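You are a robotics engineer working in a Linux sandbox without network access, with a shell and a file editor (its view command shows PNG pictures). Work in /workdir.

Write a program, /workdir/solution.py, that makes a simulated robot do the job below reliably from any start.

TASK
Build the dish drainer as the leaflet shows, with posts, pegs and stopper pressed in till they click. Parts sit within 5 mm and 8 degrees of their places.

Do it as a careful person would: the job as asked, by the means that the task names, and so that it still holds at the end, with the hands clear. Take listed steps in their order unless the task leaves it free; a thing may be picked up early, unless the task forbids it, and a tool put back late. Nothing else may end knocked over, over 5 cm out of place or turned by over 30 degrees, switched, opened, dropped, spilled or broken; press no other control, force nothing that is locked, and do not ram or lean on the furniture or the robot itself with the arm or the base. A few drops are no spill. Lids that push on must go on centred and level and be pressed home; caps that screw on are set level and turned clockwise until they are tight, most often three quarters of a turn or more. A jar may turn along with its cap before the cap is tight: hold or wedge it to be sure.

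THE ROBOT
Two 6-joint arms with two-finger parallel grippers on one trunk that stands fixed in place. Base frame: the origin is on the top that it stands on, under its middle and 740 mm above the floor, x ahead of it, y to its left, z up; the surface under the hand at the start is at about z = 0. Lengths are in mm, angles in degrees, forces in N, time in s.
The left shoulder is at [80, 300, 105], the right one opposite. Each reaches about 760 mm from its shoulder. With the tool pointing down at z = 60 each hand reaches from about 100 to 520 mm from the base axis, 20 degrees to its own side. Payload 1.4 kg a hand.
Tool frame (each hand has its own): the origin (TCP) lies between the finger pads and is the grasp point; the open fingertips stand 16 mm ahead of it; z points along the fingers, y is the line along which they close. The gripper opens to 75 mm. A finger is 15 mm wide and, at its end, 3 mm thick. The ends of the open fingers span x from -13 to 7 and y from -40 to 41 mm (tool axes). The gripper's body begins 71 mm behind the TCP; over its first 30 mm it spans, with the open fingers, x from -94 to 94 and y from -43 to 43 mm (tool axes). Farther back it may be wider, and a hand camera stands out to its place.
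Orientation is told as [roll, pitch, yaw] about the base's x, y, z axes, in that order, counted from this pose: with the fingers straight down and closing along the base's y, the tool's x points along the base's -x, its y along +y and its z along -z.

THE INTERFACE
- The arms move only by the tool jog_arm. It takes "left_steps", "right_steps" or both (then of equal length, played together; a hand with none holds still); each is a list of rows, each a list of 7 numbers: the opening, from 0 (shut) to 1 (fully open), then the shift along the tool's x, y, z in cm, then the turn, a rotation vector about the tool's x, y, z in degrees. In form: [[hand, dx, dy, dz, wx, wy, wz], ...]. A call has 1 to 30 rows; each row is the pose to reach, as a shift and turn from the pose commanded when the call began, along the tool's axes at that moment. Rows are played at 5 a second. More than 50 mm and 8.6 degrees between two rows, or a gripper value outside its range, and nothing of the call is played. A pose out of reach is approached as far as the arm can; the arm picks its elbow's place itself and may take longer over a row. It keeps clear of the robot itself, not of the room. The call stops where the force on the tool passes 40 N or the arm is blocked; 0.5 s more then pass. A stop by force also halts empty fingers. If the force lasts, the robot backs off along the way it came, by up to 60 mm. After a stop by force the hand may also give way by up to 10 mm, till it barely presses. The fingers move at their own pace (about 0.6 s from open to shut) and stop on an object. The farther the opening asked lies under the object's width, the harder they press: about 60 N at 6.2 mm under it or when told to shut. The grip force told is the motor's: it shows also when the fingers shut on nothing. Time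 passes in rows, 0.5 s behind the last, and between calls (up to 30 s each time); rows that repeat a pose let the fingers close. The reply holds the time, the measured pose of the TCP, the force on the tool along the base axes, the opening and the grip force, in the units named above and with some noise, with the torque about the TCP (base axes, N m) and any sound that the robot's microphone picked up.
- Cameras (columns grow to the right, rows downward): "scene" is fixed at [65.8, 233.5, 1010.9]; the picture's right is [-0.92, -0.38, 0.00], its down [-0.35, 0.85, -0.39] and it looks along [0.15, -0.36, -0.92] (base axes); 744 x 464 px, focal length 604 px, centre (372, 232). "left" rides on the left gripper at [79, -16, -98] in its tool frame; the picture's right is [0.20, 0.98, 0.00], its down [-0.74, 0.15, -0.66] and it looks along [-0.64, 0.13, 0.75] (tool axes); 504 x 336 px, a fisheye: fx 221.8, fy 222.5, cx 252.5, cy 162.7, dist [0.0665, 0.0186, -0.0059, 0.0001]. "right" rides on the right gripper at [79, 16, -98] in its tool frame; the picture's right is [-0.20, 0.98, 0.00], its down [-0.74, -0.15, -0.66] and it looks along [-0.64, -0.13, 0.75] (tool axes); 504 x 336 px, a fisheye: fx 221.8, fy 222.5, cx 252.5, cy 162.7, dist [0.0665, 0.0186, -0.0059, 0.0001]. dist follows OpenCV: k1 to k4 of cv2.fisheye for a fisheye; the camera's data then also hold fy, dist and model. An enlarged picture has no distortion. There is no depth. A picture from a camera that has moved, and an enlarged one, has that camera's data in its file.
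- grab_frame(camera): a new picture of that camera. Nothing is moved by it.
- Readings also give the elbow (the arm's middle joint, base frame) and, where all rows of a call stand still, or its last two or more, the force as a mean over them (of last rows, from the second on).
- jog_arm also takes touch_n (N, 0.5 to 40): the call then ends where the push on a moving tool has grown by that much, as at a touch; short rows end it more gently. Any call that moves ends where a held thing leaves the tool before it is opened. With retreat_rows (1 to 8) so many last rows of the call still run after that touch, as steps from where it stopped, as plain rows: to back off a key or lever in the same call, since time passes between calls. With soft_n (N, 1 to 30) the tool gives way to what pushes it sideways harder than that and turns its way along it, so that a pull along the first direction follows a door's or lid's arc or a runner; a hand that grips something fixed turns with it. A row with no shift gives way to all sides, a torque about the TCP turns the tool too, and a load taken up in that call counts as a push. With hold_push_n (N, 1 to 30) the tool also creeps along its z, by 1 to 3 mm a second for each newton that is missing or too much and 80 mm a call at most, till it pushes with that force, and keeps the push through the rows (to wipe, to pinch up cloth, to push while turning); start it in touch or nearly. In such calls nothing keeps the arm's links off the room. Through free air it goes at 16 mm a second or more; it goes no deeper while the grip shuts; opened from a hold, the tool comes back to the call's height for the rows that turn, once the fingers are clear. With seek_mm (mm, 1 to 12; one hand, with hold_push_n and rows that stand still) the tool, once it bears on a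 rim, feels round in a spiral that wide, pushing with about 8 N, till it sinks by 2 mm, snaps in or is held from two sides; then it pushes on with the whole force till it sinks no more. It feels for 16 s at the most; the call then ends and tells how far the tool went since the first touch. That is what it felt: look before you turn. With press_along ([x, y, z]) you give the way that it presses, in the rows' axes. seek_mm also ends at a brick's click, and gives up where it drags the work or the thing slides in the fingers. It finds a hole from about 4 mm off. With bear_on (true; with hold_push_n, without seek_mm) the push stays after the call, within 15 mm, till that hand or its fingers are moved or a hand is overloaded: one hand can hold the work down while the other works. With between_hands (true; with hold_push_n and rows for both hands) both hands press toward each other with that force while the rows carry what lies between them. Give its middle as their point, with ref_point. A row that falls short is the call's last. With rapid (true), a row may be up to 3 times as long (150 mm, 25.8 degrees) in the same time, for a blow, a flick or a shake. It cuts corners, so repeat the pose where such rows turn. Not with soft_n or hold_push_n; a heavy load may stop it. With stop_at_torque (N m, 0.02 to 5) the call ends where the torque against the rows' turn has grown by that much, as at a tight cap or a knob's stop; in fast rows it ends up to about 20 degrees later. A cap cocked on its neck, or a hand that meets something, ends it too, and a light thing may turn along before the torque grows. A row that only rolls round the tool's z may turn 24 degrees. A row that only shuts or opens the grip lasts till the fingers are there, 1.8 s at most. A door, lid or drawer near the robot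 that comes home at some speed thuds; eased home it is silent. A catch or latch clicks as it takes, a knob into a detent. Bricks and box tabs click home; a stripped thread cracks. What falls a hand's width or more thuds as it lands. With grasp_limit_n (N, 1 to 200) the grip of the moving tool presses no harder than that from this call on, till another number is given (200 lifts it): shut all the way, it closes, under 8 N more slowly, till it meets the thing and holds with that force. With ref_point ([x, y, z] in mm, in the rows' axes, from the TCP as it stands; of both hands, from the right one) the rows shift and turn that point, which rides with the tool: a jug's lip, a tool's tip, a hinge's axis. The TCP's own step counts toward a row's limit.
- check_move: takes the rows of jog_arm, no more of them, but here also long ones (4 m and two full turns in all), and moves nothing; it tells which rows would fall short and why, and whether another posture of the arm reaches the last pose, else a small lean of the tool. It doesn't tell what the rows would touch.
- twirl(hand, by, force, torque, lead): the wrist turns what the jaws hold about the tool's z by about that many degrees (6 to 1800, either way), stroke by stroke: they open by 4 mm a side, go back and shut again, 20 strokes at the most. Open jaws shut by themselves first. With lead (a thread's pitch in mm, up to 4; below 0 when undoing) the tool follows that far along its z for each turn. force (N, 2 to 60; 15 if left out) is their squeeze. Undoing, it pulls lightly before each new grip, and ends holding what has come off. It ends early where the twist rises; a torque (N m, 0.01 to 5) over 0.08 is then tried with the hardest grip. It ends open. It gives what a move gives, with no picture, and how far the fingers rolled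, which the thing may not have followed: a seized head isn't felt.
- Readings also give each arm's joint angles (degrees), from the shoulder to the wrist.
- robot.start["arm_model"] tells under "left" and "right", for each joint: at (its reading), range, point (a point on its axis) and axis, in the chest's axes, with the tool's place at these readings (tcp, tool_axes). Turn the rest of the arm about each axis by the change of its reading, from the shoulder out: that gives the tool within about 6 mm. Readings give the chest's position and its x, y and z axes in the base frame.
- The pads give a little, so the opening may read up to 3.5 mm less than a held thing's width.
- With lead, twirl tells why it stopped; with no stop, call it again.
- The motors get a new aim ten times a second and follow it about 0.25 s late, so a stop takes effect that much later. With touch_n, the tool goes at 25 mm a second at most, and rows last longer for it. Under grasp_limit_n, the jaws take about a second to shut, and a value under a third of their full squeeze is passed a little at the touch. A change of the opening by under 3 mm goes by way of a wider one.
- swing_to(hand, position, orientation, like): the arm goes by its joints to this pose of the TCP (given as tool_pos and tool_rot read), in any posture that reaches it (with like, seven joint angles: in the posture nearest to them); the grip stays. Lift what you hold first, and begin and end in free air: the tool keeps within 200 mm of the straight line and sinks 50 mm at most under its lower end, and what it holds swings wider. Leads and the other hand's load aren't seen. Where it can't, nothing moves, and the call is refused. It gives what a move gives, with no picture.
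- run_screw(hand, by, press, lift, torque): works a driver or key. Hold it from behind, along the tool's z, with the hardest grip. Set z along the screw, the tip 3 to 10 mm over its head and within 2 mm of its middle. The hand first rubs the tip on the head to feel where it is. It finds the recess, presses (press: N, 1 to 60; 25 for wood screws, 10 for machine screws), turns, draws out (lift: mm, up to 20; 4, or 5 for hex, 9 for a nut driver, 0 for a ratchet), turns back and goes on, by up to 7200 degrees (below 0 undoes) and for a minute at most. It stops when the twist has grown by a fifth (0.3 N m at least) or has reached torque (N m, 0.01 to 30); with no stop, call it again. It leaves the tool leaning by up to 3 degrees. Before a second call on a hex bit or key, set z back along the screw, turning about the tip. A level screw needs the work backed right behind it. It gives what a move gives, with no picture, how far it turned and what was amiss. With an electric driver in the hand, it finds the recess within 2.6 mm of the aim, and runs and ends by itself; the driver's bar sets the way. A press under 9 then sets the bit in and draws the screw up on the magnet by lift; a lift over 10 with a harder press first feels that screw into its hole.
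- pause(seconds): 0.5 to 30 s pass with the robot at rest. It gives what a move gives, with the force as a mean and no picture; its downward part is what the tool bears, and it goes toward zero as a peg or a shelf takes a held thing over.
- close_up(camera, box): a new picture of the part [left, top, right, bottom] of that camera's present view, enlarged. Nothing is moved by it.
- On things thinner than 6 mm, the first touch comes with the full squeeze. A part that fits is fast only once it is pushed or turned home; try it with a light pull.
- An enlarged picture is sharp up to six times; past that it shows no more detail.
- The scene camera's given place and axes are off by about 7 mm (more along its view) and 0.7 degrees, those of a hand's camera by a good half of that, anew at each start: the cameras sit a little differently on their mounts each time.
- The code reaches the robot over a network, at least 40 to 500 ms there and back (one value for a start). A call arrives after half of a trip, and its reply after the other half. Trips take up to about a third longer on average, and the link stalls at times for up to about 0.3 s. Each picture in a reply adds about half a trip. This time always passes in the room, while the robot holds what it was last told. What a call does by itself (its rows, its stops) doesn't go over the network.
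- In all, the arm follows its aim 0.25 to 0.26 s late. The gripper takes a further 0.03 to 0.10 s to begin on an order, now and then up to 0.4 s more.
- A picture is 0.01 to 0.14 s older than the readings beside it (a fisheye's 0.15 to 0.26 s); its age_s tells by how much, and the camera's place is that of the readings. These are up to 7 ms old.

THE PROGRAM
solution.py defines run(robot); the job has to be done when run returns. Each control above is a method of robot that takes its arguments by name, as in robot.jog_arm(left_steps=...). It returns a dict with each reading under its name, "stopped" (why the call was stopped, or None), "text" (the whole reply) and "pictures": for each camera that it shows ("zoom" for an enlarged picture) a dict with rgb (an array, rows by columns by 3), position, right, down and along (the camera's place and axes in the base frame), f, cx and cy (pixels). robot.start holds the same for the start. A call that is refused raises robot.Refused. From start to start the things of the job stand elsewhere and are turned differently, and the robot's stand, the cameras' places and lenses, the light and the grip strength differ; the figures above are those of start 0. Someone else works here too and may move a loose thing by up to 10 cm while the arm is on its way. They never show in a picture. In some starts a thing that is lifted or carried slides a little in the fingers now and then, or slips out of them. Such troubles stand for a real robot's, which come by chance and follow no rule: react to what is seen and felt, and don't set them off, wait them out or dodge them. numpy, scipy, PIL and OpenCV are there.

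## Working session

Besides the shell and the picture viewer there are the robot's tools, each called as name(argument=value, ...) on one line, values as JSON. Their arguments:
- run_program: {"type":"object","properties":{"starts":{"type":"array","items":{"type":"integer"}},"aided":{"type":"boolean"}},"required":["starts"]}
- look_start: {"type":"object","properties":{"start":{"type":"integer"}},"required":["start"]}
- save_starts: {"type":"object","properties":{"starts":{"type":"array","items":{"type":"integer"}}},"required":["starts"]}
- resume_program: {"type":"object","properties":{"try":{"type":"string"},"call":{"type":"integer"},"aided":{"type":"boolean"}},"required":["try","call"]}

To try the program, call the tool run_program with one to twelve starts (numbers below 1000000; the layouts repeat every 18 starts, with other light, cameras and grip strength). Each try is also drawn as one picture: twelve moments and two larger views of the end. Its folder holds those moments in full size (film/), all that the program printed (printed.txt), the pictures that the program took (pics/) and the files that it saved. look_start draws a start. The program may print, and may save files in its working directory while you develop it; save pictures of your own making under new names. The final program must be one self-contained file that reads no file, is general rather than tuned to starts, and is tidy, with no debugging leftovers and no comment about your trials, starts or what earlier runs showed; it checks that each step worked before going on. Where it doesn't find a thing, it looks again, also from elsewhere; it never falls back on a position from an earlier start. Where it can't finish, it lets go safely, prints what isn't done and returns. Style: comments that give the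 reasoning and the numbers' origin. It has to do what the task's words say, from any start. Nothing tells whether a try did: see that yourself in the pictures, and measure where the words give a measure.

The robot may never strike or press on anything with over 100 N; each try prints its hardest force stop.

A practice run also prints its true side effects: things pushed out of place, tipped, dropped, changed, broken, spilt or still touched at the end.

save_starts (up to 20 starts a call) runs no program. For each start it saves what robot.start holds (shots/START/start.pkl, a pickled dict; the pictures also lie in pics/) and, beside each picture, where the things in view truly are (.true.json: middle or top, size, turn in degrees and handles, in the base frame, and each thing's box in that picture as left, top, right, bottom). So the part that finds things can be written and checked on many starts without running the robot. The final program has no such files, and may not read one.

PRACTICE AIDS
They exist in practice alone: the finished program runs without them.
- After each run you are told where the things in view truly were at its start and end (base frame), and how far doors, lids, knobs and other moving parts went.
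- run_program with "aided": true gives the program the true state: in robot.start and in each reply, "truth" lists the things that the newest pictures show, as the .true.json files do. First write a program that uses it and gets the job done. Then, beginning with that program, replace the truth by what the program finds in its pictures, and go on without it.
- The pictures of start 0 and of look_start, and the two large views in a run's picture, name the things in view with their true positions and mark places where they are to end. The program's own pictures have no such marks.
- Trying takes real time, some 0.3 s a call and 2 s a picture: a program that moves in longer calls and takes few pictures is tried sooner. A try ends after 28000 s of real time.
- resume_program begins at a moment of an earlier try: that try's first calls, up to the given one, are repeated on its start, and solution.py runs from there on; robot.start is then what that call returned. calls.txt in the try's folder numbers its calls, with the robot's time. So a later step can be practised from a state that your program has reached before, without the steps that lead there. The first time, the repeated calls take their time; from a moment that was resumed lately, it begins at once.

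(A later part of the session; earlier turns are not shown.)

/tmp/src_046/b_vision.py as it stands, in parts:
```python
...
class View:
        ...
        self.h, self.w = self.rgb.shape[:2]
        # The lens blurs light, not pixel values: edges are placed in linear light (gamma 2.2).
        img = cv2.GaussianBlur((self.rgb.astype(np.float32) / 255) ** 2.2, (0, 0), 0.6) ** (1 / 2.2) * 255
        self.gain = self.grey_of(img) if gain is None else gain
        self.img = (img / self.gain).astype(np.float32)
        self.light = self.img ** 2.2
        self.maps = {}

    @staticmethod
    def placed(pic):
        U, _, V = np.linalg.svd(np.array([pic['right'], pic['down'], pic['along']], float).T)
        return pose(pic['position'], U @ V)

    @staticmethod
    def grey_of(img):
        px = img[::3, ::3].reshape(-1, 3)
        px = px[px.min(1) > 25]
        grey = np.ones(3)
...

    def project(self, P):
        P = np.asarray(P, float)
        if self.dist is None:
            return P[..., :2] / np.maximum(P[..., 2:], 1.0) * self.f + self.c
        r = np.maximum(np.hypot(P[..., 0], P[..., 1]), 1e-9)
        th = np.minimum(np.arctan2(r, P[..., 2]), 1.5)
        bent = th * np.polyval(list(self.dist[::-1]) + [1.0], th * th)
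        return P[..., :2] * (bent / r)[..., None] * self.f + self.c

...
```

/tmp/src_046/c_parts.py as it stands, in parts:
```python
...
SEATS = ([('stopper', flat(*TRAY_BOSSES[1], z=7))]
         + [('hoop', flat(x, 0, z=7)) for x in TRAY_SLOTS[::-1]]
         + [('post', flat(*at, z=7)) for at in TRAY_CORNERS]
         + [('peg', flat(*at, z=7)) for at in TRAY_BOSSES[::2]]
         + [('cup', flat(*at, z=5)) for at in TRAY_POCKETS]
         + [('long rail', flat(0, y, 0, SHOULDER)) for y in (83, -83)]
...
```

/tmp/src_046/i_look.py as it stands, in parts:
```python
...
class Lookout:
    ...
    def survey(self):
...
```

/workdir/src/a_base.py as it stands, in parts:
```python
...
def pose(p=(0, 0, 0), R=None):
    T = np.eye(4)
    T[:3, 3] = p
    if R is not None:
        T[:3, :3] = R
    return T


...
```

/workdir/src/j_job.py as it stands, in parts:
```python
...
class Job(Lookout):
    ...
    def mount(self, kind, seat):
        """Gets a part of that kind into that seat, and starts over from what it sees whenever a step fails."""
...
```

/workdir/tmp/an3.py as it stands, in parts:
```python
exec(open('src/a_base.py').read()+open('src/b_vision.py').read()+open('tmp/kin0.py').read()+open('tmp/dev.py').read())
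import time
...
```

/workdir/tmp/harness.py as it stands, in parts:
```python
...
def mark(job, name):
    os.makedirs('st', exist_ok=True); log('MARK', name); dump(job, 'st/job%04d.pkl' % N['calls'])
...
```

View /workdir/runs/047_start183/film.png

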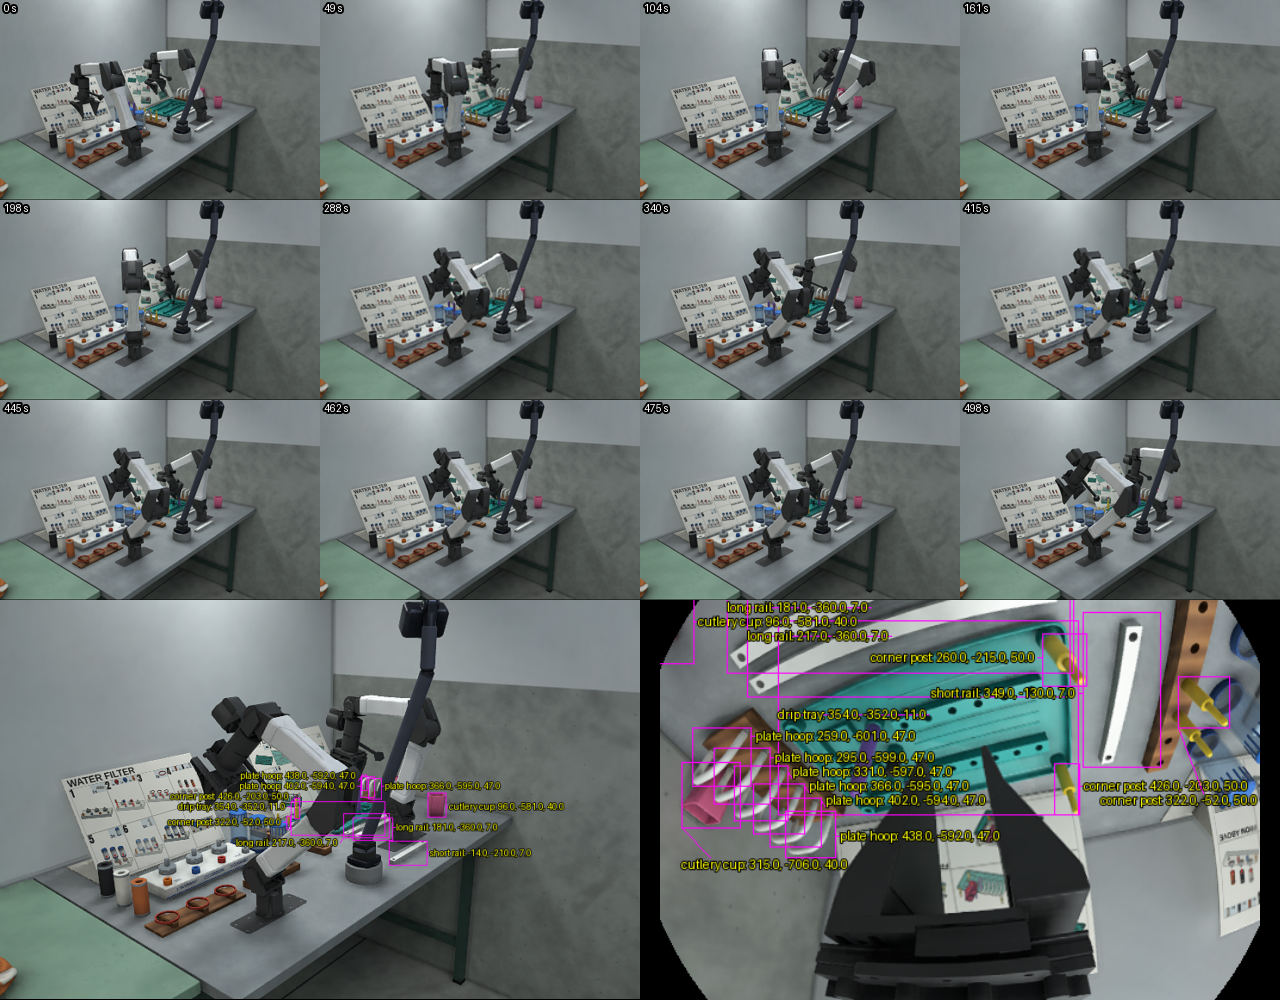

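```bash
cd /workdir && cat src/g_plan.py
```

```text
# ---------------------------------------------------------------- planning

FAR = 40.0    # gaps wider than this don't matter
HOVER = 14.0  # a part arrives this far above its hole
# A rail is let go a little above its seat, since the fingertips reach almost to its underside.
EARLY = {'long rail': 1.0, 'short rail': 4.5}


def solid_gaps(balls, solids):
    gaps = np.full(len(balls), FAR)
    for T, half, r in solids:
        d = np.abs((balls[:, :3] - T[:3, 3]) @ T[:3, :3]) - half
        gaps = np.minimum(gaps, np.linalg.norm(np.maximum(d, 0), axis=1) + np.minimum(d.max(1), 0) - r - balls[:, 3])
    return gaps


def placed(kind, T):
    return [(T @ S, half, r) for S, half, r in SOLIDS[kind]]


def hidden(world, point, eyes, but):
    """Which of these cameras have a known thing in their line of sight to the point."""
    line = (point + unit(eyes - point)[:, None] * np.arange(15, 150, 5)[:, None]).reshape(-1, 3)
    solids = [solid for kind, _, T in world.standing([but]) if gap(T, pose(point))[0] < 200 for solid in placed(kind, T)]
    return solid_gaps(np.c_[line, np.zeros(len(line))], solids).reshape(len(eyes), -1).min(1) < 4


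class Room:
    """All that one arm has to keep clear of, as groups of solids."""

    def __init__(self, world, arm, but=(), other_arm=True):
        self.arm = arm
        things = [t for t in world.known() if t not in but and t.parent is not arm]
        other = world.other(arm)
        groups = [placed(t.kind, t.pose()) for t in things]
        groups += [MAST, FEET[other.name]]
        if other_arm:
            groups.append([slab(b[:3], [b[3] + 15] * 3, b[3] + 15) for b in other.bulk(other.true_angles(), False)])
        else:  # wherever it is sent, its upper arm stands about here
            groups.append([rod(other.base + [0, 0, 100], other.base + [0, 0, 400], 125)])
        if world.jars:  # the jars, a tap's spout in front of them, and beyond them the rest of that kit with its leaflet
            front, edge, _ = np.min(world.jars, 0)
            groups += [placed('jar', flat(x, y)) for x, y, _ in world.jars] + [placed('spout', flat(front - 82, edge))]
            groups.append([slab((420, edge + 330, 0), (280, 300, 140)), slab((640, edge + 300, 0), (110, 300, 270))])
        if not world.leaflet.known:  # its foot is nowhere nearer than 480
            groups += [placed('leaflet', flat(480, y)) for y in (-400, 0, 400)]
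        a, b = world.wall or np.array([(0, -440, 0), (1, -440, 0)])  # if unseen, as near as the arm's foot allows
        groups.append([slab(a - (0, 95, 0), (900, 100, 2000), 0, rz(math.degrees(math.atan2(*(b - a)[1::-1]))))])
        groups.append([slab((780, 0, 0), (100, 2000, 2000))])  # the back wall, nowhere nearer than 680
        self.groups = groups
        self.bounds = []
        for solids in groups:
            reach = np.array([[T[:3, 3] + s * (np.abs(T[:3, :3]) @ half + r) for s in (-1, 1)] for T, half, r in solids])
            self.bounds.append((reach[:, 0].min(0) - FAR, reach[:, 1].max(0) + FAR))

    def gaps(self, q, opening, load=None):
        """For each posture: the gap to each group; to the trunk and the upper arm, truly and as the robot sees it; to the table."""
        hand, limbs = self.arm.balls(q, opening)
        frames = links(self.arm.base, q)
        if load is not None:
            hand = np.concatenate([hand, carried(frames[6], load)], 1)
        balls = np.concatenate([hand, limbs], 1).reshape(-1, 4)
        low, high = (balls[:, :3] - balls[:, 3:]).T, (balls[:, :3] + balls[:, 3:]).T
        columns = []
        for solids, (lo, hi) in zip(self.groups, self.bounds):
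            near = np.flatnonzero((low[2] < hi[2]) & (high[0] > lo[0]) & (low[0] < hi[0]) & (high[1] > lo[1]) & (low[1] < hi[1]))
            gaps = np.full(len(balls), FAR)
            if len(near):
                gaps[near] = solid_gaps(balls[near], solids)
            columns.append(gaps.reshape(len(q), -1).min(1))
        commanded = links(self.arm.base, self.arm.reading_for(q))
        for part, joints, solids in ((hand, frames, FEET[self.arm.name]),
                                     (carried(commanded[6], GUARDED_HAND[self.arm.side]), commanded, GUARDED_TRUNK)):
            columns.append(solid_gaps(part.reshape(-1, 4), solids).reshape(len(q), -1).min(1))
            up = (part[..., :3] - joints[1][:, None, :3, 3]) @ joints[1][:, :3, :3]
            up[..., 2] -= np.clip(up[..., 2], 0, UPPER)
            columns.append((np.linalg.norm(up, axis=-1) - part[..., 3] - UPPER_RADIUS).min(1))
        # Fingertips may graze the table; the big parts stay well above it.
        columns.append((balls[:, 2] - balls[:, 3] + np.where(balls[:, 3] < 15, 1.5, -6)).reshape(len(q), -1).min(1))
        return np.minimum(np.stack(columns, 1), FAR)

    def leeway(self, q):
        return leeway(q - self.arm.belief.x[self.arm.own[:6]])

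    def way_up(self, q, height, opening):
        """Postures that raise the hand by that height: plumb, by the shoulder or by the elbow, whichever keeps clearest."""
        base, rises = self.arm.base, np.linspace(0, height, int(height / 15) + 2)[1:]
        ways = [np.array([lifted(base, q, rise, joint) for rise in rises]) for joint in (1, 2)]
        ways.append(angles(base, np.array([raised(links(base, q)[6], rise) for rise in rises])))
        return min(ways, key=lambda way: (np.maximum(20 - self.gaps(way, opening, self.arm.load()), 0) ** 2).sum()
                   + 1e5 * (self.leeway(way).min() < min(self.leeway(q), 3) - 1))

    def detours(self, start, goal):
        """Via points to try: none; up to one level and across; and ever wilder ones by chance."""
        base, rng, tries = self.arm.base, np.random.default_rng(0), [[]]
        ends = [(q, links(base, q)[6]) for q in (start, goal)]
        for level in np.arange(min(T[2, 3] for _, T in ends) + 15, 330, 15):
            rises = [(q, T, level - T[2, 3]) for q, T in ends if level > T[2, 3] + 5]
            swung = [lifted(base, q, rise) for q, _, rise in rises]
            plumb = [angles(base, raised(T, rise)) for _, T, rise in rises]
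            tries += [[a if self.leeway(a) > 3 else b for a, b in zip(plumb, swung)], swung]
        for k in range(400):  # raising the shoulder or the elbow lifts the hand
            size = math.radians(3 + k / 8)
            lifts = [-size * rng.uniform([0, -0.3, -0.5, 0, 0, 0], [0, 1.3, 1.3, 0, 0, 0])
                     + size * rng.normal(size=6) * [0.2, 0, 0, 0.4, 0.3, 0.5] * (k % 2) for _ in range(2)]
            shares = rng.uniform(0, 0.3, 2) * (k % 3 == 0)
            tries.append([start + shares[0] * (goal - start) + lifts[0], goal + shares[1] * (start - goal) + lifts[1]])
        return [np.array([start, *[np.clip(v, JOINT_LOW + 0.1, JOINT_HIGH - 0.1) for v in vias], goal]) for vias in tries]

    def route(self, start, goal, opening, load):
        """A free way from start to goal, as legs of joint angles with the gap at each; None if there is none."""
        base, ends = self.arm.base, np.array([start, goal])
        end_gaps = self.gaps(ends, opening, load).min(1)
        if end_gaps[1] < -4:
            log('  route blocked', np.round(self.gaps(ends, opening, load)[1]))  # dbg
            return None
        end_points, least = links(base, ends)[6][:, :3, 3], min(end_gaps.min() - 1.5, 6)

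        def leg(a, b, step):
            q = np.linspace(a, b, int(sweep(base, a, b) / step) + 2)
            return q, self.gaps(q, opening, load).min(1)

        def lack(q, gaps):
            """The mm missing to a gap of 22. Near an end that is itself tight, it is enough for the gap to grow."""
            away = np.linalg.norm(links(base, q)[6][:, None, :3, 3] - end_points, axis=-1)
            return max((np.minimum((end_gaps + 0.12 * away).min(1) - 1.5, 22) - gaps).max(), 0) + 100 * (gaps.min() < least)

        def effort(stops):
            """What a way's height and winding are worth in such mm. A part is carried low, as it may fall."""
            return links(base, stops)[6][:, 2, 3].max() / (15 if len(load) else 50) + np.abs(np.diff(stops, axis=0)).sum()

        best = np.inf, None
        for cost, stops in sorted([(effort(stops), stops) for stops in self.detours(start, goal)], key=lambda way: way[0]):
            if cost >= best[0]:
                break
            worst = 0.0
            for step in (14, 5):  # coarsely first, which rules most ways out
                legs = []
                for a, b in zip(stops, stops[1:]):
                    if cost + worst < best[0]:
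                        legs.append(leg(a, b, step))
                        worst = max(worst, lack(*legs[-1]))
            if cost + worst < best[0]:
                best = cost + worst, legs
        log('  route', len(best[1]), round(max(lack(*l) for l in best[1]), 1), round(min(g.min() for _, g in best[1]), 1), end_gaps, end_points[:, 2], round(max(links(base, q)[6][:, 2, 3].max() for q, _ in best[1])), len(load) > 0)  # dbg
        return best[1] if min(gaps.min() for _, gaps in best[1]) >= least else None


def sweep(base, a, b):
    """About how far, in mm, the hand's parts travel from posture a to b."""
    T = links(base, np.linspace(a, b, 4))[6]
    shift = np.linalg.norm(np.diff(T[:, :3, 3], axis=0), axis=1).sum()
    return max(shift, 160 * np.abs(b - a).max())


class Grasp:
    """The tool's pose in the part's frame, the part's width there, and how much less it is liked."""

    def __init__(self, kind, G, width, cost, spare=6.0):
        self.kind, self.G, self.width, self.cost = kind, G, width, cost
        self.opening = min(width + 2 * spare, 75.0)

    def moved(self, G):
        return Grasp(self.kind, G, self.width, self.cost, (self.opening - self.width) / 2)

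    @cached_property
    def back(self):
        """How far back along its axis the open hand is clear of the part by more than it may be off."""
        balls = finger_balls(self.opening)
        balls = np.vstack([balls, balls * [1, 0, 1, 1]])
        return next((d for d in range(30, 90, 6)
                     if solid_gaps(carried(self.G @ pose((0, 0, -d)), balls), SOLIDS[self.kind]).min() > 10), 90)

    @cached_property
    def balls(self):
        """The hand, open and shut, in the part's frame. Its big parts get a margin."""
        palm = palm_balls(self.opening, 0) + [0, 0, 0, 10]
        return carried(self.G, np.vstack([finger_balls(self.opening), finger_balls(self.width), palm]))


def rail_grasps(kind, step, leans, width, height, turn):
    """Across a rail that is that wide and high as it lies, with the fingertips 3 mm short of the table."""
    hole, found = TIPS[kind][0, 0], []
    for x in np.linspace(4 - hole, hole - 4, int(2 * hole / step) + 1):
        for lean in leans:
            z = 3 + 16 * math.cos(math.radians(lean)) + 6 * abs(math.sin(math.radians(lean))) - height / 2
            # Near the middle, an error in the hand's turn counts least; the camera sees 80 mm to its side.
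            cost = (lean / 30) ** 2 + (x / 75) ** 2 + 0.7 * soft(x + hole, 70, 100) + abs(turn) / 30
            found.append(Grasp(kind, pose((x, 0, RAIL / 2), rx(turn)) @ tool_pose((0, 0, z), 0, lean), width, cost, 4.0))
    return found


def upright_grasps(kind):
    found = []
    if kind in PLUGGED:
        # Height, width there, and a cost: high grips guide the plug less well and are for tight places.
        spots = {'post': [(44, 16, 0)], 'peg': [(50, 15.7, 0), (68, 15, 0.3), (86, 14.5, 0.8)],
                 'stopper': [(38, 15.6, 0), (42, 15.6, 2), (46, 15.6, 5)]}[kind]
        found = [Grasp(kind, tool_pose((0, 0, height), 0, lean), width, cost + ((lean - 12) / 18) ** 2, 4 if cost > 1 else 6)
                 for height, width, cost in spots for lean in (-20, -10, 0, 5, 10, 20, 28, 35, 42, 50)]
    elif kind == 'hoop':  # across the top bar, about which the hand may also roll
        for y, z, rolls in ((0, 74, (0, 15, -15, 30, -30, 42, -42)), (-30, 69, (0,)), (30, 69, (0,))):
            found += [Grasp(kind, pose((0, y, z), ry(roll)) @ tool_pose((0, 0, 0), 90, lean), 10,
                            ((lean - 5) / 25) ** 2 + (roll / 25) ** 2 + abs(y) / 30, 4.5)
                      for roll in rolls for lean in (-30, -15, 0, 10, 20, 30, 40)]
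    elif kind == 'cup':  # round the whole cup, or pinching one wall
        for yaw, half in ((0, 27), (90, 23)):
            for lean in (-30, -15, 0, 12, 24, 35, 45):
                cost = ((lean - 8) / 25) ** 2
                found.append(Grasp(kind, tool_pose((0, 0, 74), yaw, lean), 2 * half, cost))
                found += [Grasp(kind, flat(0, 0, yaw) @ tool_pose((0, s * (half - 1.5), 79), 0, lean), 2.5, cost + 1.5, 7)
                          for s in (1, -1)]
    else:
        found = rail_grasps(kind, 14, (-30, -15, 0, 12, 24, 35, 45), 18, RAIL, 0)
    return found


def lying_grasps(kind):
    """Grasps for a part that has toppled. The other hand then has to take it over."""
    if kind in RAILS:
        return [g for turn in (90, -90) for g in rail_grasps(kind, 39, (-25, 0, 25), RAIL, 18, turn)]
    # Where on the part, the hand's heading, the width there, and how high that spot lies above the table.
    spots = {'stopper': [((0, 0, 2.5), 0, 10, 11), ((0, 0, 30), 0, 15.6, 8)],
             'post': [((0, 0, z), 0, width, 8) for z, width in ((5, 10), (24, 16), (43, 16), (72, 8.2))],
             'peg': [((0, 0, z), 0, width, 7.5) for z, width in ((24, 16.7), (55, 15.5), (88, 14.4))],
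             'hoop': [((0, y, z), 0, 10, 5.5) for y in (LEG, -LEG) for z in (25, 45)],
             'cup': [((0, 0, z), yaw, width, 20) for z in (18, 50) for yaw, width in ((0, 51), (90, 43))]}[kind]
    found = []
    for at, yaw, width, height in spots:
        for slant in (-30, -15, 0, 15, 30):
            reach = min((height - 1 - 6 * abs(math.sin(math.radians(slant)))) / math.cos(math.radians(slant)), 16)
            found += [Grasp(kind, tool_pose(at, yaw, side * (90 + slant)) @ pose((0, 0, reach - 16)), width,
                            3 + (slant / 25) ** 2, 5) for side in (1, -1)]
    if kind == 'hoop':
        found += [Grasp(kind, pose((0, 0, 75.5), ry(roll)) @ tool_pose((0, 0, 12.5), 90, lean), 10, 3.5, 5)
                  for roll in (90, -90) for lean in (-15, 0, 15)]
    upside_down = {'cup': [(8, 0, 50), (8, 90, 42)], 'stopper': [(-5, 0, 10)]}  # height on the part, heading, width
    found += [Grasp(kind, tool_pose((0, 0, z), yaw, 180 + slant), width, 3 + (slant / 25) ** 2)
              for z, yaw, width in upside_down.get(kind, []) for slant in (-30, -15, 0, 15, 30)]
    return found


@cache
def grasps(kind):
    return upright_grasps(kind) + lying_grasps(kind)


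def spins(kind, step):
    """The turns after which a part looks the same."""
    return np.array([flat(0, 0, a) for a in np.arange(0, 360, step if kind in PLUGGED else 180)])


def crowding(gaps, ease):
    """A cost for gaps under 10 mm. The last column is the table, which fingertips may come close to."""
    blocked = (gaps.min(1) < 0.5 - ease) | (gaps[:, -1] < -2.5)
    eased = gaps + np.eye(gaps.shape[1])[-1] * 7
    return np.where(blocked, np.inf, 6 * (np.maximum(1 - eased / 10, 0) ** 2).sum(1))


def rate(world, arm, part, T, options, lift, ease=0.0):
    """For each grasp: the cost of handling the part at pose T, and the best of its spins.

    All shapes have a few mm of margin; `ease` gives up that much of it, and some of the joints' leeway.
    """
    turns, bold = spins(part.kind, 7.5 if ease else 15), min(ease, 3)
    room = Room(world, arm, [part], other_arm=False)
    costs = np.full((len(options), len(turns)), np.inf)
    own = placed(part.kind, T)
    for k, grasp in enumerate(options):
        at, balls = T @ turns @ grasp.G, carried(T @ turns, grasp.balls[grasp.balls[:, 3] < 12])
        ok = np.flatnonzero((at[:, 2, 2] < -0.55) & ((balls[..., 2] - balls[..., 3]).min(1) > -1 - bold))
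        if not len(ok):
            continue
        steps = [at @ pose((0, 0, -share * grasp.back)) for share in (0, 0.5, 1)] + [raised(at, lift / 2), raised(at, lift)]
        q = angles(arm.base, np.array(steps))
        room_left = room.leeway(q).min(0)
        ok = ok[room_left[ok] > 4 - bold]
        if not len(ok):
            continue
        cost = 3 * soft(room_left[ok], 18, 4) ** 2 + ((q[0, ok, 4:] / [0.8, 1.6]) ** 2).sum(1)
        empty = q[:3, ok].reshape(-1, 6)
        itself = solid_gaps(arm.balls(empty, grasp.opening)[0].reshape(-1, 4), own).reshape(3, len(ok), -1).min((0, 2))
        gaps = np.vstack([room.gaps(empty, grasp.opening), room.gaps(q[3:, ok].reshape(-1, 6), grasp.width)])
        cost += crowding(gaps.reshape(5, len(ok), -1).min(0), ease)
        if part.kind in PLUGGED:  # the hand's camera should see the plug
            cost += 4 * hidden(world, T[:3, 3] + (0, 0, lift - 5), (steps[-1][ok] @ arm.camera.local)[:, :3, 3], part)
        costs[k, ok] = np.where(itself > 1 - bold, cost, np.inf)
    return costs.min(1), turns[costs.argmin(1)]


def lift_of(part):
    """How far a part has to rise to be clear of its hole, or of what it rests on."""
    return 12 + (DEPTH[part.kind] if part.parent or part.astray else 10)


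def rate_putting(world, arm, part, seat, options, ease=0.0):
    early = EARLY.get(part.kind, 0.0)
    return rate(world, arm, part, raised(world.tray.pose() @ seat, early), options, DEPTH[part.kind] + HOVER - early, ease)


def ball_gap(A, B):
    return (cdist(A[:, :3], B[:, :3]) - A[:, 3:] - B[:, 3]).min()


def sharing(first, second):
    """For each spin of the second grasp: the cost of having both hands on the part."""
    gaps = np.array([ball_gap(first.balls, B) for B in carried(spins(first.kind, 45), second.balls)])
    return np.where(gaps > 1, 10 + 8 * soft(gaps, 14, 0) ** 2, np.inf)


@cache
def sharing_table(kind):
    options = grasps(kind)
    table = np.full((len(options),) * 2, np.inf)
    for i, j in zip(*np.triu_indices(len(options), 1)):
        table[i, j] = table[j, i] = sharing(options[i], options[j]).min()
    return table


def onward(world, arm, part, seat, handovers, ease):
    """For each grasp in this arm: the cost of getting the part into its seat with up to so many handovers."""
    options = grasps(part.kind)
    costs = rate_putting(world, arm, part, seat, options, ease)[0]
    if handovers:
        later = onward(world, world.other(arm), part, seat, handovers - 1, ease)
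        costs = np.minimum(costs, (sharing_table(part.kind) + later).min(1))
    return costs + [grasp.cost for grasp in options]


class Plan:
    """One arm takes a part; `spin` turns the part's frame to the grasp's. In a handover, the giver has a posture too."""

    def __init__(self, cost, part, arm, grasp, spin, giving=None):
        self.cost, self.part, self.arm, self.grasp, self.spin, self.giving = cost, part, arm, grasp, spin, giving
        self.back = grasp.back if giving is None else grasp.back + 25

    def at(self, short=0.0):
        """The tool's pose at the grasp, or that far short of it."""
        return self.part.pose() @ self.spin @ self.grasp.G @ pose((0, 0, -short))

    def opening(self, world):
        """The opening that leaves the fingers as far from the part as from its neighbours, up to 9 mm."""
        if self.giving is not None:
            return self.grasp.opening
        room = Room(world, self.arm, [self.part], other_arm=False)
        q = angles(self.arm.base, np.array([self.at(share * self.back) for share in (0, 0.5, 1)]))
        options = np.minimum(np.linspace(self.grasp.opening, self.grasp.width + 18, 6), 75)
        return float(max(options, key=lambda wide: min((wide - self.grasp.width) / 2, room.gaps(q, wide)[:, :-1].min() - 2)))

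    def blind(self, world):
        """Whether something hides a loose part from the hand's camera just before the grasp."""
        part, eye = self.part, (self.at(self.back) @ self.arm.camera.local)[None, :3, 3]
        return part.parent is None and hidden(world, part.middle(part.pose()), eye, part)[0]

    def pinches_more(self, world):
        """Whether the fingertips would also shut on something beside the part, such as a wall of the tray."""
        half = self.opening(world) / 2
        between = carried(self.at(), [(0, y, 13, 0.5) for y in np.linspace(-half, half, 40)])
        return any(solid_gaps(between, placed(t.kind, t.pose())).min() < 0 for t in world.known() if t is not self.part)


def plan_picking(world, part, seat, handovers, ease, tried):
    """The cheapest way over both arms and all grasps to pick up a part for that seat, or None.

    `tried` lists the arms and grasps planned for that seat so far; a second try costs more, and there is no third.
    """
    plans, options = [], grasps(part.kind)
    for arm in world.arms.values():
        total, turns = rate(world, arm, part, part.pose(), options, lift_of(part), ease)
        if np.isfinite(total).any():
            total += onward(world, arm, part, seat, handovers, ease)
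            total = (total + 1) * [{0: 1, 1: 2.5}.get(tried.count((arm, g)), np.inf) for g in options]
            plans += [Plan(float(total[k]), part, arm, options[k], turns[k]) for k in np.flatnonzero(np.isfinite(total))]
    plans.sort(key=lambda plan: plan.cost + 10 * plan.blind(world))
    return next((plan for plan in plans if not plan.pinches_more(world)), None)


def meeting_place(world, giver, held, grasp, spin):
    """A plan for the other arm to take the giver's part with that grasp, somewhere in the air; or None."""
    taker, part, n = world.other(giver), giver.held, 6000
    rng = np.random.default_rng(0)
    T = np.tile(np.eye(4), (n, 1, 1))
    T[:, :3, :3], T[:, :3, 3] = Rotation.random(n, rng).as_matrix(), rng.uniform((220, -120, 150), (380, 120, 300), (n, 3))
    back = pose((0, 0, -grasp.back - 25))
    moves = [(arm, angles(arm.base, np.array([T @ G, T @ G @ back])), Room(world, arm, [part], False))
             for arm, G in ((giver, held.G), (taker, spin @ grasp.G))]
    room_left = np.min([room.leeway(q).min(0) for _, q, room in moves], 0)
    # Low and near the robot, a part that falls does least harm.
    cost = 3 * soft(room_left, 45, 8) ** 2 + T[:, 2, 3] / 150 + T[:, 0, 3] / 150
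    for k in np.argsort(np.where(room_left > 8, cost, np.inf))[:min(80, (room_left > 8).sum())]:
        giving, (taking, waiting) = moves[0][1][0, k], moves[1][1][:, k]
        if (all(room.gaps(q[:, k], 60, arm.load()).min() > 25 for arm, q, room in moves)
                and ball_gap(np.vstack(taker.balls(waiting, grasp.opening)), giver.bulk(giving, False)) > 19
                and ball_gap(taker.balls(taking, grasp.opening)[1], giver.bulk(giving)) > 25
                and ball_gap(giver.balls(giving, held.opening)[1], taker.bulk(taking)) > 25):
            return Plan(float(cost[k]), part, taker, grasp, spin, giving)
    return None


def plan_handover(world, giver, held, seat):
    """How the other arm takes over the giver's part so that it gets nearer to its seat, or None."""
    part = giver.held
    options, turns = grasps(part.kind), spins(part.kind, 45)
    shared = np.array([sharing(held, grasp) for grasp in options])
    for ease in (0.0, 3.0):
        total = shared + onward(world, world.other(giver), part, seat, 1, ease)[:, None]
        for k in np.argsort(total, axis=None)[:min(30, np.isfinite(total).sum())]:
            plan = meeting_place(world, giver, held, options[k // len(turns)], turns[k % len(turns)])
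            if plan:
                return plan
    return None


def plan_unloading(world, arm, standing):
    """A tool pose that brings the held part down to just above an empty piece of the table, or None.

    With `standing` the part is upright there; else it comes down as it is held.
    """
    spots = GRID[::10, ::10].reshape(-1, 2)
    spots = spots[(spots[:, 0] > 110) & (spots[:, 1] < world.left_edge() - 70) & (np.linalg.norm(spots - arm.base[:2], axis=1) < 520)]
    facing = np.array([flat(*p, math.degrees(math.atan2(*(p - arm.base[:2])[::-1]))) for p in spots])
    if standing:
        holds = [flat(0, 0, turn) @ inv(arm.held.relative()) for turn in range(0, 360, 20)]
    else:
        holds = [tool_pose((0, 0, 0), turn, lean) for lean in (0, 20) for turn in range(-90, 91, 30)]
    balls, room, best = np.vstack([arm.load(), finger_balls(arm.opening)]), Room(world, arm, other_arm=False), (-9, None)
    for hold in holds:
        down = carried(hold, balls)
        T = facing @ raised(hold, 1.5 - (down[:, 2] - down[:, 3]).min())
        q = angles(arm.base, np.array([T, raised(T, 50)]))
        ok = np.flatnonzero(room.leeway(q).min(0) > 8)
        if len(ok):
            gaps = room.gaps(q[:, ok].reshape(-1, 6), arm.opening + 14, arm.load()).reshape(2, len(ok), -1).min(0)
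            gaps = np.where(gaps[:, -1] > 1, gaps[:, :-1].min(1), 0)
            # Roomy, at a handy reach, and towards the middle, where both arms get at it.
            merit = (gaps - np.abs(spots[ok, 1]) / 100 - np.abs(np.linalg.norm(spots[ok] - arm.base[:2], axis=1) - 340) / 15
                     - 3 * (q[0, ok, 4:] ** 2).sum(1))
            merit[gaps < 4] = -np.inf
            best = max(best, (merit.max(), T[ok[merit.argmax()]]), key=lambda option: option[0])
    return best[1]


def vantage(world, arm, point, seed, distance, unlike=None):
    """A posture from which the hand's camera has the point in plain view, with its cost; or None.

    It looks past the other arm if that one is at work, and from another side than a camera at `unlike`.
    """
    rng, n = np.random.default_rng(seed), 5000
    other = world.other(arm)
    slant, far = np.radians(rng.uniform(0, 65 if other.held else 50, n)), distance * rng.uniform(0.75, 1.3, n)
    looks = Rotation.from_euler('ZYZ', np.c_[rng.uniform(0, 2 * np.pi, n), np.pi - slant,
                                             rng.uniform(0, 2 * np.pi, n)]).as_matrix()
    C = np.tile(np.eye(4), (n, 1, 1))
    C[:, :3, 3] = point - looks[:, :, 2] * far[:, None]
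    C[:, :3, :3] = looks @ rx(-19)  # the clear part of the picture lies 19 degrees above its middle
    T = C @ inv(arm.camera.local)
    q = angles(arm.base, T)
    room = Room(world, arm, other_arm=bool(other.held))
    cost = ((slant / 0.45) ** 2 + ((far / distance - 1) / 0.25) ** 2 + ((q[:, 4:] / [0.7, 2.0]) ** 2).sum(1)
            + 0.4 * np.abs(q - arm.q).max(1) + 4 * soft(-arm.side * T[:, 1, 3], 0, 150) + rng.uniform(0, 0.5, n))
    if unlike is not None:
        cost += 8 * soft(looks[:, :, 2] @ unit(point - unlike), 0.6, 0.95)
    # At 150 mm the fingers pass over all that may stand unseen on the table.
    ok = np.flatnonzero((room.leeway(q) > 6) & (T[:, 2, 3] > 150) & (T[:, 0, 3] < 480))
    if other.held:
        balls = np.vstack(other.balls(other.true_angles(), other.opening))
        along = np.maximum((point - balls[:, :3]) @ looks[ok, :, 2].T, 0)
        aside = np.sqrt(np.maximum(((point - balls[:, :3]) ** 2).sum(1)[:, None] - along ** 2, 0))
        ok = ok[(aside - balls[:, 3:] > 6 + 0.08 * along).all(0)]
    if unlike is not None and len(ok):
        cost[ok] += 12 * hidden(world, point, C[ok, :3, 3], other.held)
    ok = ok[np.argsort(cost[ok])[:150]]
    if len(ok):
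        ok = ok[room.gaps(q[ok], 75).min(1) > 25]
    return (float(cost[ok[0]]), q[ok[0]]) if len(ok) else None


def arm_gap(a, qa, b, qb):
    """The least gap between arm a in each of its postures and arm b in any of its own."""
    return np.array([ball_gap(A, b.bulk(qb).reshape(-1, 4)) for A in a.bulk(qa)])


def parking(world, arm, heading, postures):
    """A high, drawn-in posture near that heading which leaves the other arm room for its postures."""
    q = np.radians([[h, shoulder, elbow, 92, 0, 0] for h in range(-90, 91, 10) for shoulder, elbow in ((-14, 92), (-45, 90))])
    want = 0.5 * (arm.q[0] + 0.3 * arm.side) if heading is None else math.radians(heading)
    gaps = Room(world, arm, other_arm=False).gaps(q, 75, arm.load()).min(1)
    cost = np.abs(q[:, 0] - want) - 0.3 * q[:, 1] + 10 * soft(gaps, 35, 0) ** 2 + 100 * (gaps < 8)
    return q[(cost + 10 * soft(arm_gap(arm, q, world.other(arm), postures), 120, 0) ** 2).argmin()]
```

```bash
cd /workdir && python3 - <<'E'
p='src/b_vision.py'
s=open(p).read()
a=s.index("    @staticmethod\n    def grey_of"); b=s.index("    def project(self, P):")
print(s[a:b])
E
cat tmp/dev.py | tail -50; cat > tmp/m6.py <<'E'
def main(robot):
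    job = Job(robot)
    job.survey()
    mark(job, 'surveyed')
    w = job.world
    def tell():
        for t in w.things: print(t.kind, t.known, np.round(t.pose()[:3, 3]) if t.known else '', t.astray)
        print('jars', w.jars, 'wall', w.wall)
    tell()
    try: job.mount(*SEATS[0])
    except Trouble as e: print(e)
    mark(job, 'done 0')
    tell()
E
./build.sh tmp/m6.py; sed -n '/def look_round/,/def sight/p' src/j_job.py; sed -n '/^def run/,$p' src/j_job.py
```

```text
    @staticmethod
    def grey_of(img):
        px = img[::3, ::3].reshape(-1, 3)
        px = px[px.min(1) > 25]
        grey = np.ones(3)
        for spread in (0.3, 0.15, 0.08):
            rel = px / grey
            near = px[np.ptp(rel, axis=1) < spread * rel.max(1)]
            if len(near) < 50:
                break
            near = near[near.sum(1) >= np.percentile(near.sum(1), 50)]
            grey = np.median(near / near.mean(1, keepdims=True), 0)
            level = np.percentile(near.mean(1), 35)
        return (grey * level).astype(np.float32)


    cv2.imwrite(path,o[...,::-1])
from scipy.spatial import cKDTree
def fit_params(build,P,free,obs,iters=(6,5,4,3,2,2,2),stiff=0.05,verbose=True):
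    """obs: list of dict(view,T,blocked,others?,cov?)"""
    P00=dict(P);P=dict(P)
    for reach in iters:
        cache={}
        H=np.eye(len(free))*stiff; g=np.array([P00[k]-P[k] for k in free],float)*stiff; keep=[]; hits=[]
        for o in obs:
            key=o.get('key')
            if key not in cache:
                a=() if key is None else (key,)
                cache[key]=build(P,*a),[build({**P,k:P[k]+0.2},*a) for k in free]
            B,Bs=cache[key]
            v=o['view'];T=o['T']; px=max(v.f[0]/450,1.0) if v.dist is None else 1.0
            X,tan,kind=edge_points(v,B,T,o.get('others',()),o.get('blocked'),most=3000)
            if len(X)<10: continue
            uv,n=edge_pixels(v,T,X,tan); off,pw=find_edges(v,uv,n,kind,reach*px)
            J=np.einsum('ni,nij->nj',n,pixel_rates(v,T,X))
            def dist(Bk):
                X2,t2,k2=edge_points(v,Bk,T,(),None,spacing=0.8,most=10**6)
                u2,n2=edge_pixels(v,T,X2,t2)
                d,i=cKDTree(np.c_[u2,n2*4]).query(np.c_[uv,n*4])
                return ((u2[i]-uv)*n2[i]).sum(1),d
            d0,_=dist(B); D=[dist(Bk) for Bk in Bs]
            K=np.stack([(d-d0)/0.2 for d,_ in D],1); bad=np.max([e for _,e in D],0)>2.5*px+0.5
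            w=soft(pw,0.015,0.07)/(1+(off/(0.4*reach*px))**2)**2/px**2*~bad*o.get('w',1)
            c=o.get('cov',spread(30,10)); hold=np.linalg.inv(c+1e-12*np.eye(6)); back=twist(T,o.get('prior',T))
            A=np.linalg.inv(J.T@(J*w[:,None])+hold); Bm=J.T@(K*w[:,None]); b=J.T@(w*off)+hold@back
            H+=K.T@(K*w[:,None])-Bm.T@A@Bm; g+=K.T@(w*off)-Bm.T@A@b; keep.append((o,A,Bm,b))
            hits.append([(np.abs(off)<0.9*px).mean(),np.sqrt((w*off**2).sum()/w.sum())/px])
        dp=np.linalg.solve(H,g)
        for o,A,Bm,b in keep: o['T']=nudged(o['T'],A@(b-Bm@dp))
        for k,d in zip(free,dp): P[k]+=d
        if verbose: print(reach,np.mean(hits,0),np.abs(dp).max())
    sd=np.sqrt(np.diag(np.linalg.inv(H)))
    print(' '.join('%s=%.2f(%.2f)'%(k,P[k],s) for k,s in zip(free,sd)))
    return P
def log(*a): print(*a)
def draw(world,shot,s=1):
    im=cv2.resize(np.ascontiguousarray(shot.view.rgb),None,fx=s,fy=s,interpolation=cv2.INTER_CUBIC); back=inv(shot.pose())
    for t in world.known():
        T=back@t.pose()
        if T[2,3]>10: overlay(shot.view,Body(t.shape),T,world.hiding(shot,T,extent(t.shape),[t]),shot.blocked,s,im)
    for j in world.jars:
        cv2.polylines(im,[(shot.pixels(ring(28,j[2],at=j[:2]))*s).astype(np.int32)],True,(255,255,0))
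    if world.wall: cv2.polylines(im,[(shot.pixels(np.linspace(2*world.wall[0]-world.wall[1],1.5*world.wall[1]-.5*world.wall[0],20))*s).astype(np.int32)],False,(255,255,0))
    return im

def wrap(deg, period=360.0): return (deg + period / 2) % period - period / 2
def run(robot):
    job = Job(robot)
    for step in (job.survey, job.build, job.finish):
        try:
            step()
        except Trouble as why:
            print('Stopped:', why)
    undone = [kind for kind, _ in job.open_seats()]
    print('Not mounted: ' + ', '.join(undone) if undone else 'The dish drainer is built.')
```

run_program(starts=[183])

```text
start 183: the program ran to its end; ended at 90 s after 25 calls; force stops 0; side effects: none; picture: runs/048_start183/film.png
truly, at the start (base frame, mm): drip tray middle [354.0, -351.0, 11.0], turned -86.0 degrees; plate hoop middle [295.0, -599.0, 47.0], turned 3.0 degrees; plate hoop middle [331.0, -597.0, 47.0], turned 3.0 degrees; plate hoop middle [366.0, -595.0, 47.0], turned 3.0 degrees; plate hoop middle [402.0, -594.0, 47.0], turned 3.0 degrees; plate hoop middle [438.0, -592.0, 47.0], turned 3.0 degrees; cutlery cup middle [96.0, -581.0, 40.0], turned 134.0 degrees; cutlery cup middle [315.0, -706.0, 40.0], turned 88.0 degrees; long rail middle [181.0, -360.0, 7.0], turned -89.0 degrees; short rail middle [-14.0, -210.0, 7.0], turned -90.0 degrees; long rail middle [217.0, -360.0, 7.0], turned -90.0 degrees; short rail middle [349.0, -130.0, 7.0], turned -1.0 degrees; corner post middle [231.0, -61.0, 50.0], turned 94.0 degrees; corner post middle [275.0, -58.0, 50.0], turned 94.0 degrees; corner post middle [319.0, -55.0, 50.0], turned 94.0 degrees; corner post middle [363.0, -51.0, 50.0], turned 94.0 degrees
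truly, at the end (base frame, mm): drip tray middle [354.0, -351.0, 11.0], turned -86.0 degrees; plate hoop middle [295.0, -599.0, 47.0], turned 3.0 degrees; plate hoop middle [331.0, -597.0, 47.0], turned 3.0 degrees; plate hoop middle [366.0, -595.0, 47.0], turned 3.0 degrees; plate hoop middle [402.0, -594.0, 47.0], turned 3.0 degrees; plate hoop middle [438.0, -592.0, 47.0], turned 3.0 degrees; cutlery cup middle [96.0, -581.0, 40.0], turned 134.0 degrees; cutlery cup middle [315.0, -706.0, 40.0], turned 88.0 degrees; long rail middle [181.0, -360.0, 7.0], turned -89.0 degrees; short rail middle [-14.0, -210.0, 7.0], turned -90.0 degrees; long rail middle [217.0, -360.0, 7.0], turned -90.0 degrees; short rail middle [349.0, -130.0, 7.0], turned -1.0 degrees; corner post middle [231.0, -61.0, 50.0], turned 94.0 degrees; corner post middle [275.0, -58.0, 50.0], turned 94.0 degrees; corner post middle [319.0, -55.0, 50.0], turned 94.0 degrees; corner post middle [363.0, -51.0, 50.0], turned 94.0 degrees
Traceback (most recent call last):
  File "solution.py", line 2963, in run
    try: main(spy)
         ~~~~^^^^^
  File "solution.py", line 2969, in main
    job.survey()
    ~~~~~~~~~~^^
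  File "solution.py", line 2411, in survey
    self.look_round(scene)
    ~~~~~~~~~~~~~~~^^^^^^^
  File "solution.py", line 2397, in look_round
    raise Trouble('not found: ' + ', '.join(t.kind for t in lost))
sol.Trouble: not found: rack, long rail, cup
```

```bash
cd /workdir && cat runs/048_start183/printed.txt | cut -c1-200 | head -90; ls runs/048_start183 runs/048_start183/st runs/048_start183/pics; sed -n '/def survey/,/def find_again/p' src/j_job.py | head -60; grep -n "def look_round" -A48 src/*.py | cut -d- -f3- 
```

```text
Traceback (most recent call last):
  File "solution.py", line 2963, in run
    try: main(spy)
         ~~~~^^^^^
  File "solution.py", line 2969, in main
    job.survey()
    ~~~~~~~~~~^^
  File "solution.py", line 2411, in survey
    self.look_round(scene)
    ~~~~~~~~~~~~~~~^^^^^^^
  File "solution.py", line 2397, in look_round
    raise Trouble('not found: ' + ', '.join(t.kind for t in lost))
sol.Trouble: not found: rack, long rail, cup

runs/048_start183:
calls.txt
film
film.png
log.txt
pics
printed.txt
rec.pkl
solution.py
st

runs/048_start183/pics:
000_left.json
000_left.png
000_right.json
000_right.png
000_scene.json
000_scene.png
006_scene.json
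006_scene.png
010_scene.json
010_scene.png
013_right.json
013_right.png
016_right.json
016_right.png
020_left.json
020_left.png
024_left.json
024_left.png
031_left.json
031_left.png
035_left.json
035_left.png

runs/048_start183/st:
fit0008.jpg
fit0010.jpg
fit0012.jpg
fit0015.jpg
fit0018.jpg
fit0022.jpg
fit0025.jpg
shot0005.pkl
shot0008.pkl
shot0010.pkl
shot0012.pkl
shot0015.pkl
shot0018.pkl
shot0022.pkl
shot0025.pkl
src/i_look.py:192:    def look_round(self, scene):
        """Takes stock in a scene picture, then looks from above at hints, or where least was seen, till nothing is missing."""
        world, doubt, shot = self.world, np.ones(GRID.shape[:2]), scene
        for turn in range(20):
            if shot:
                strays = [t for t in self.missing() if t.astray]
                self.take_stock(shot)
                close = 1.0 if shot is scene else np.linalg.norm(GRID - shot.pose()[:2, 3], axis=-1) < 330
                doubt *= 1 - (0.6 if strays else 0.9) * close * from_above(shot, unexplained(world, shot), 10)
            world.leaflet.given_up |= turn == 8  # it is then kept clear of wherever it could be
            if not self.missing():
                return
            sought = max(self.missing(), key=lambda t: t.hint[0])
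            if sought.hint[1] is not None and turn % 3 != 2:
                at, sought.hint = sought.hint[1], (0.0, None)
            else:
                at = self.least_seen(sought, doubt)
            log(' look at', at, [t.kind for t in self.missing()])  # dbg
            doubt *= 1 - 0.6 * (np.linalg.norm(GRID - at[:2], axis=-1) < 70)
            shot = self.view(at, 280.0 if sought.astray and sought.kind != 'long rail' else 380.0,
                             unlike=sought.shots[0].pose()[:3, 3] if sought.shots else None)
        lost = self.missing()
        for thing in lost:
            thing.given_up = True
        raise Trouble('not found: ' + ', '.join(t.kind for t in lost))

    def survey(self):
        world = self.world
        for name in BASES:
            world.calibrate(Shot(world, name, self.robot.start['pictures'][name]))
        scene = Shot(world, 'scene', self.robot.start['pictures']['scene'])
        find_jars(world, scene)
        find_wall(world, scene)
        for hand in self.hands.values():  # up, before anything is known of what stands round the hands
            hand.rise(190)
        scene = self.overview(scene)
        find_jars(world, scene)
        find_wall(world, scene)
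        self.look_round(scene)
        # Each arm's errors are learnt from a safe height before it goes down.
        for name, thing in (('left', world.holder), ('right', world.tray)):
            shot = self.view(thing.pose()[:3, 3] - [30, 0, 0], hands=[self.hands[name]])
            if shot:
                self.take_stock(shot)
```

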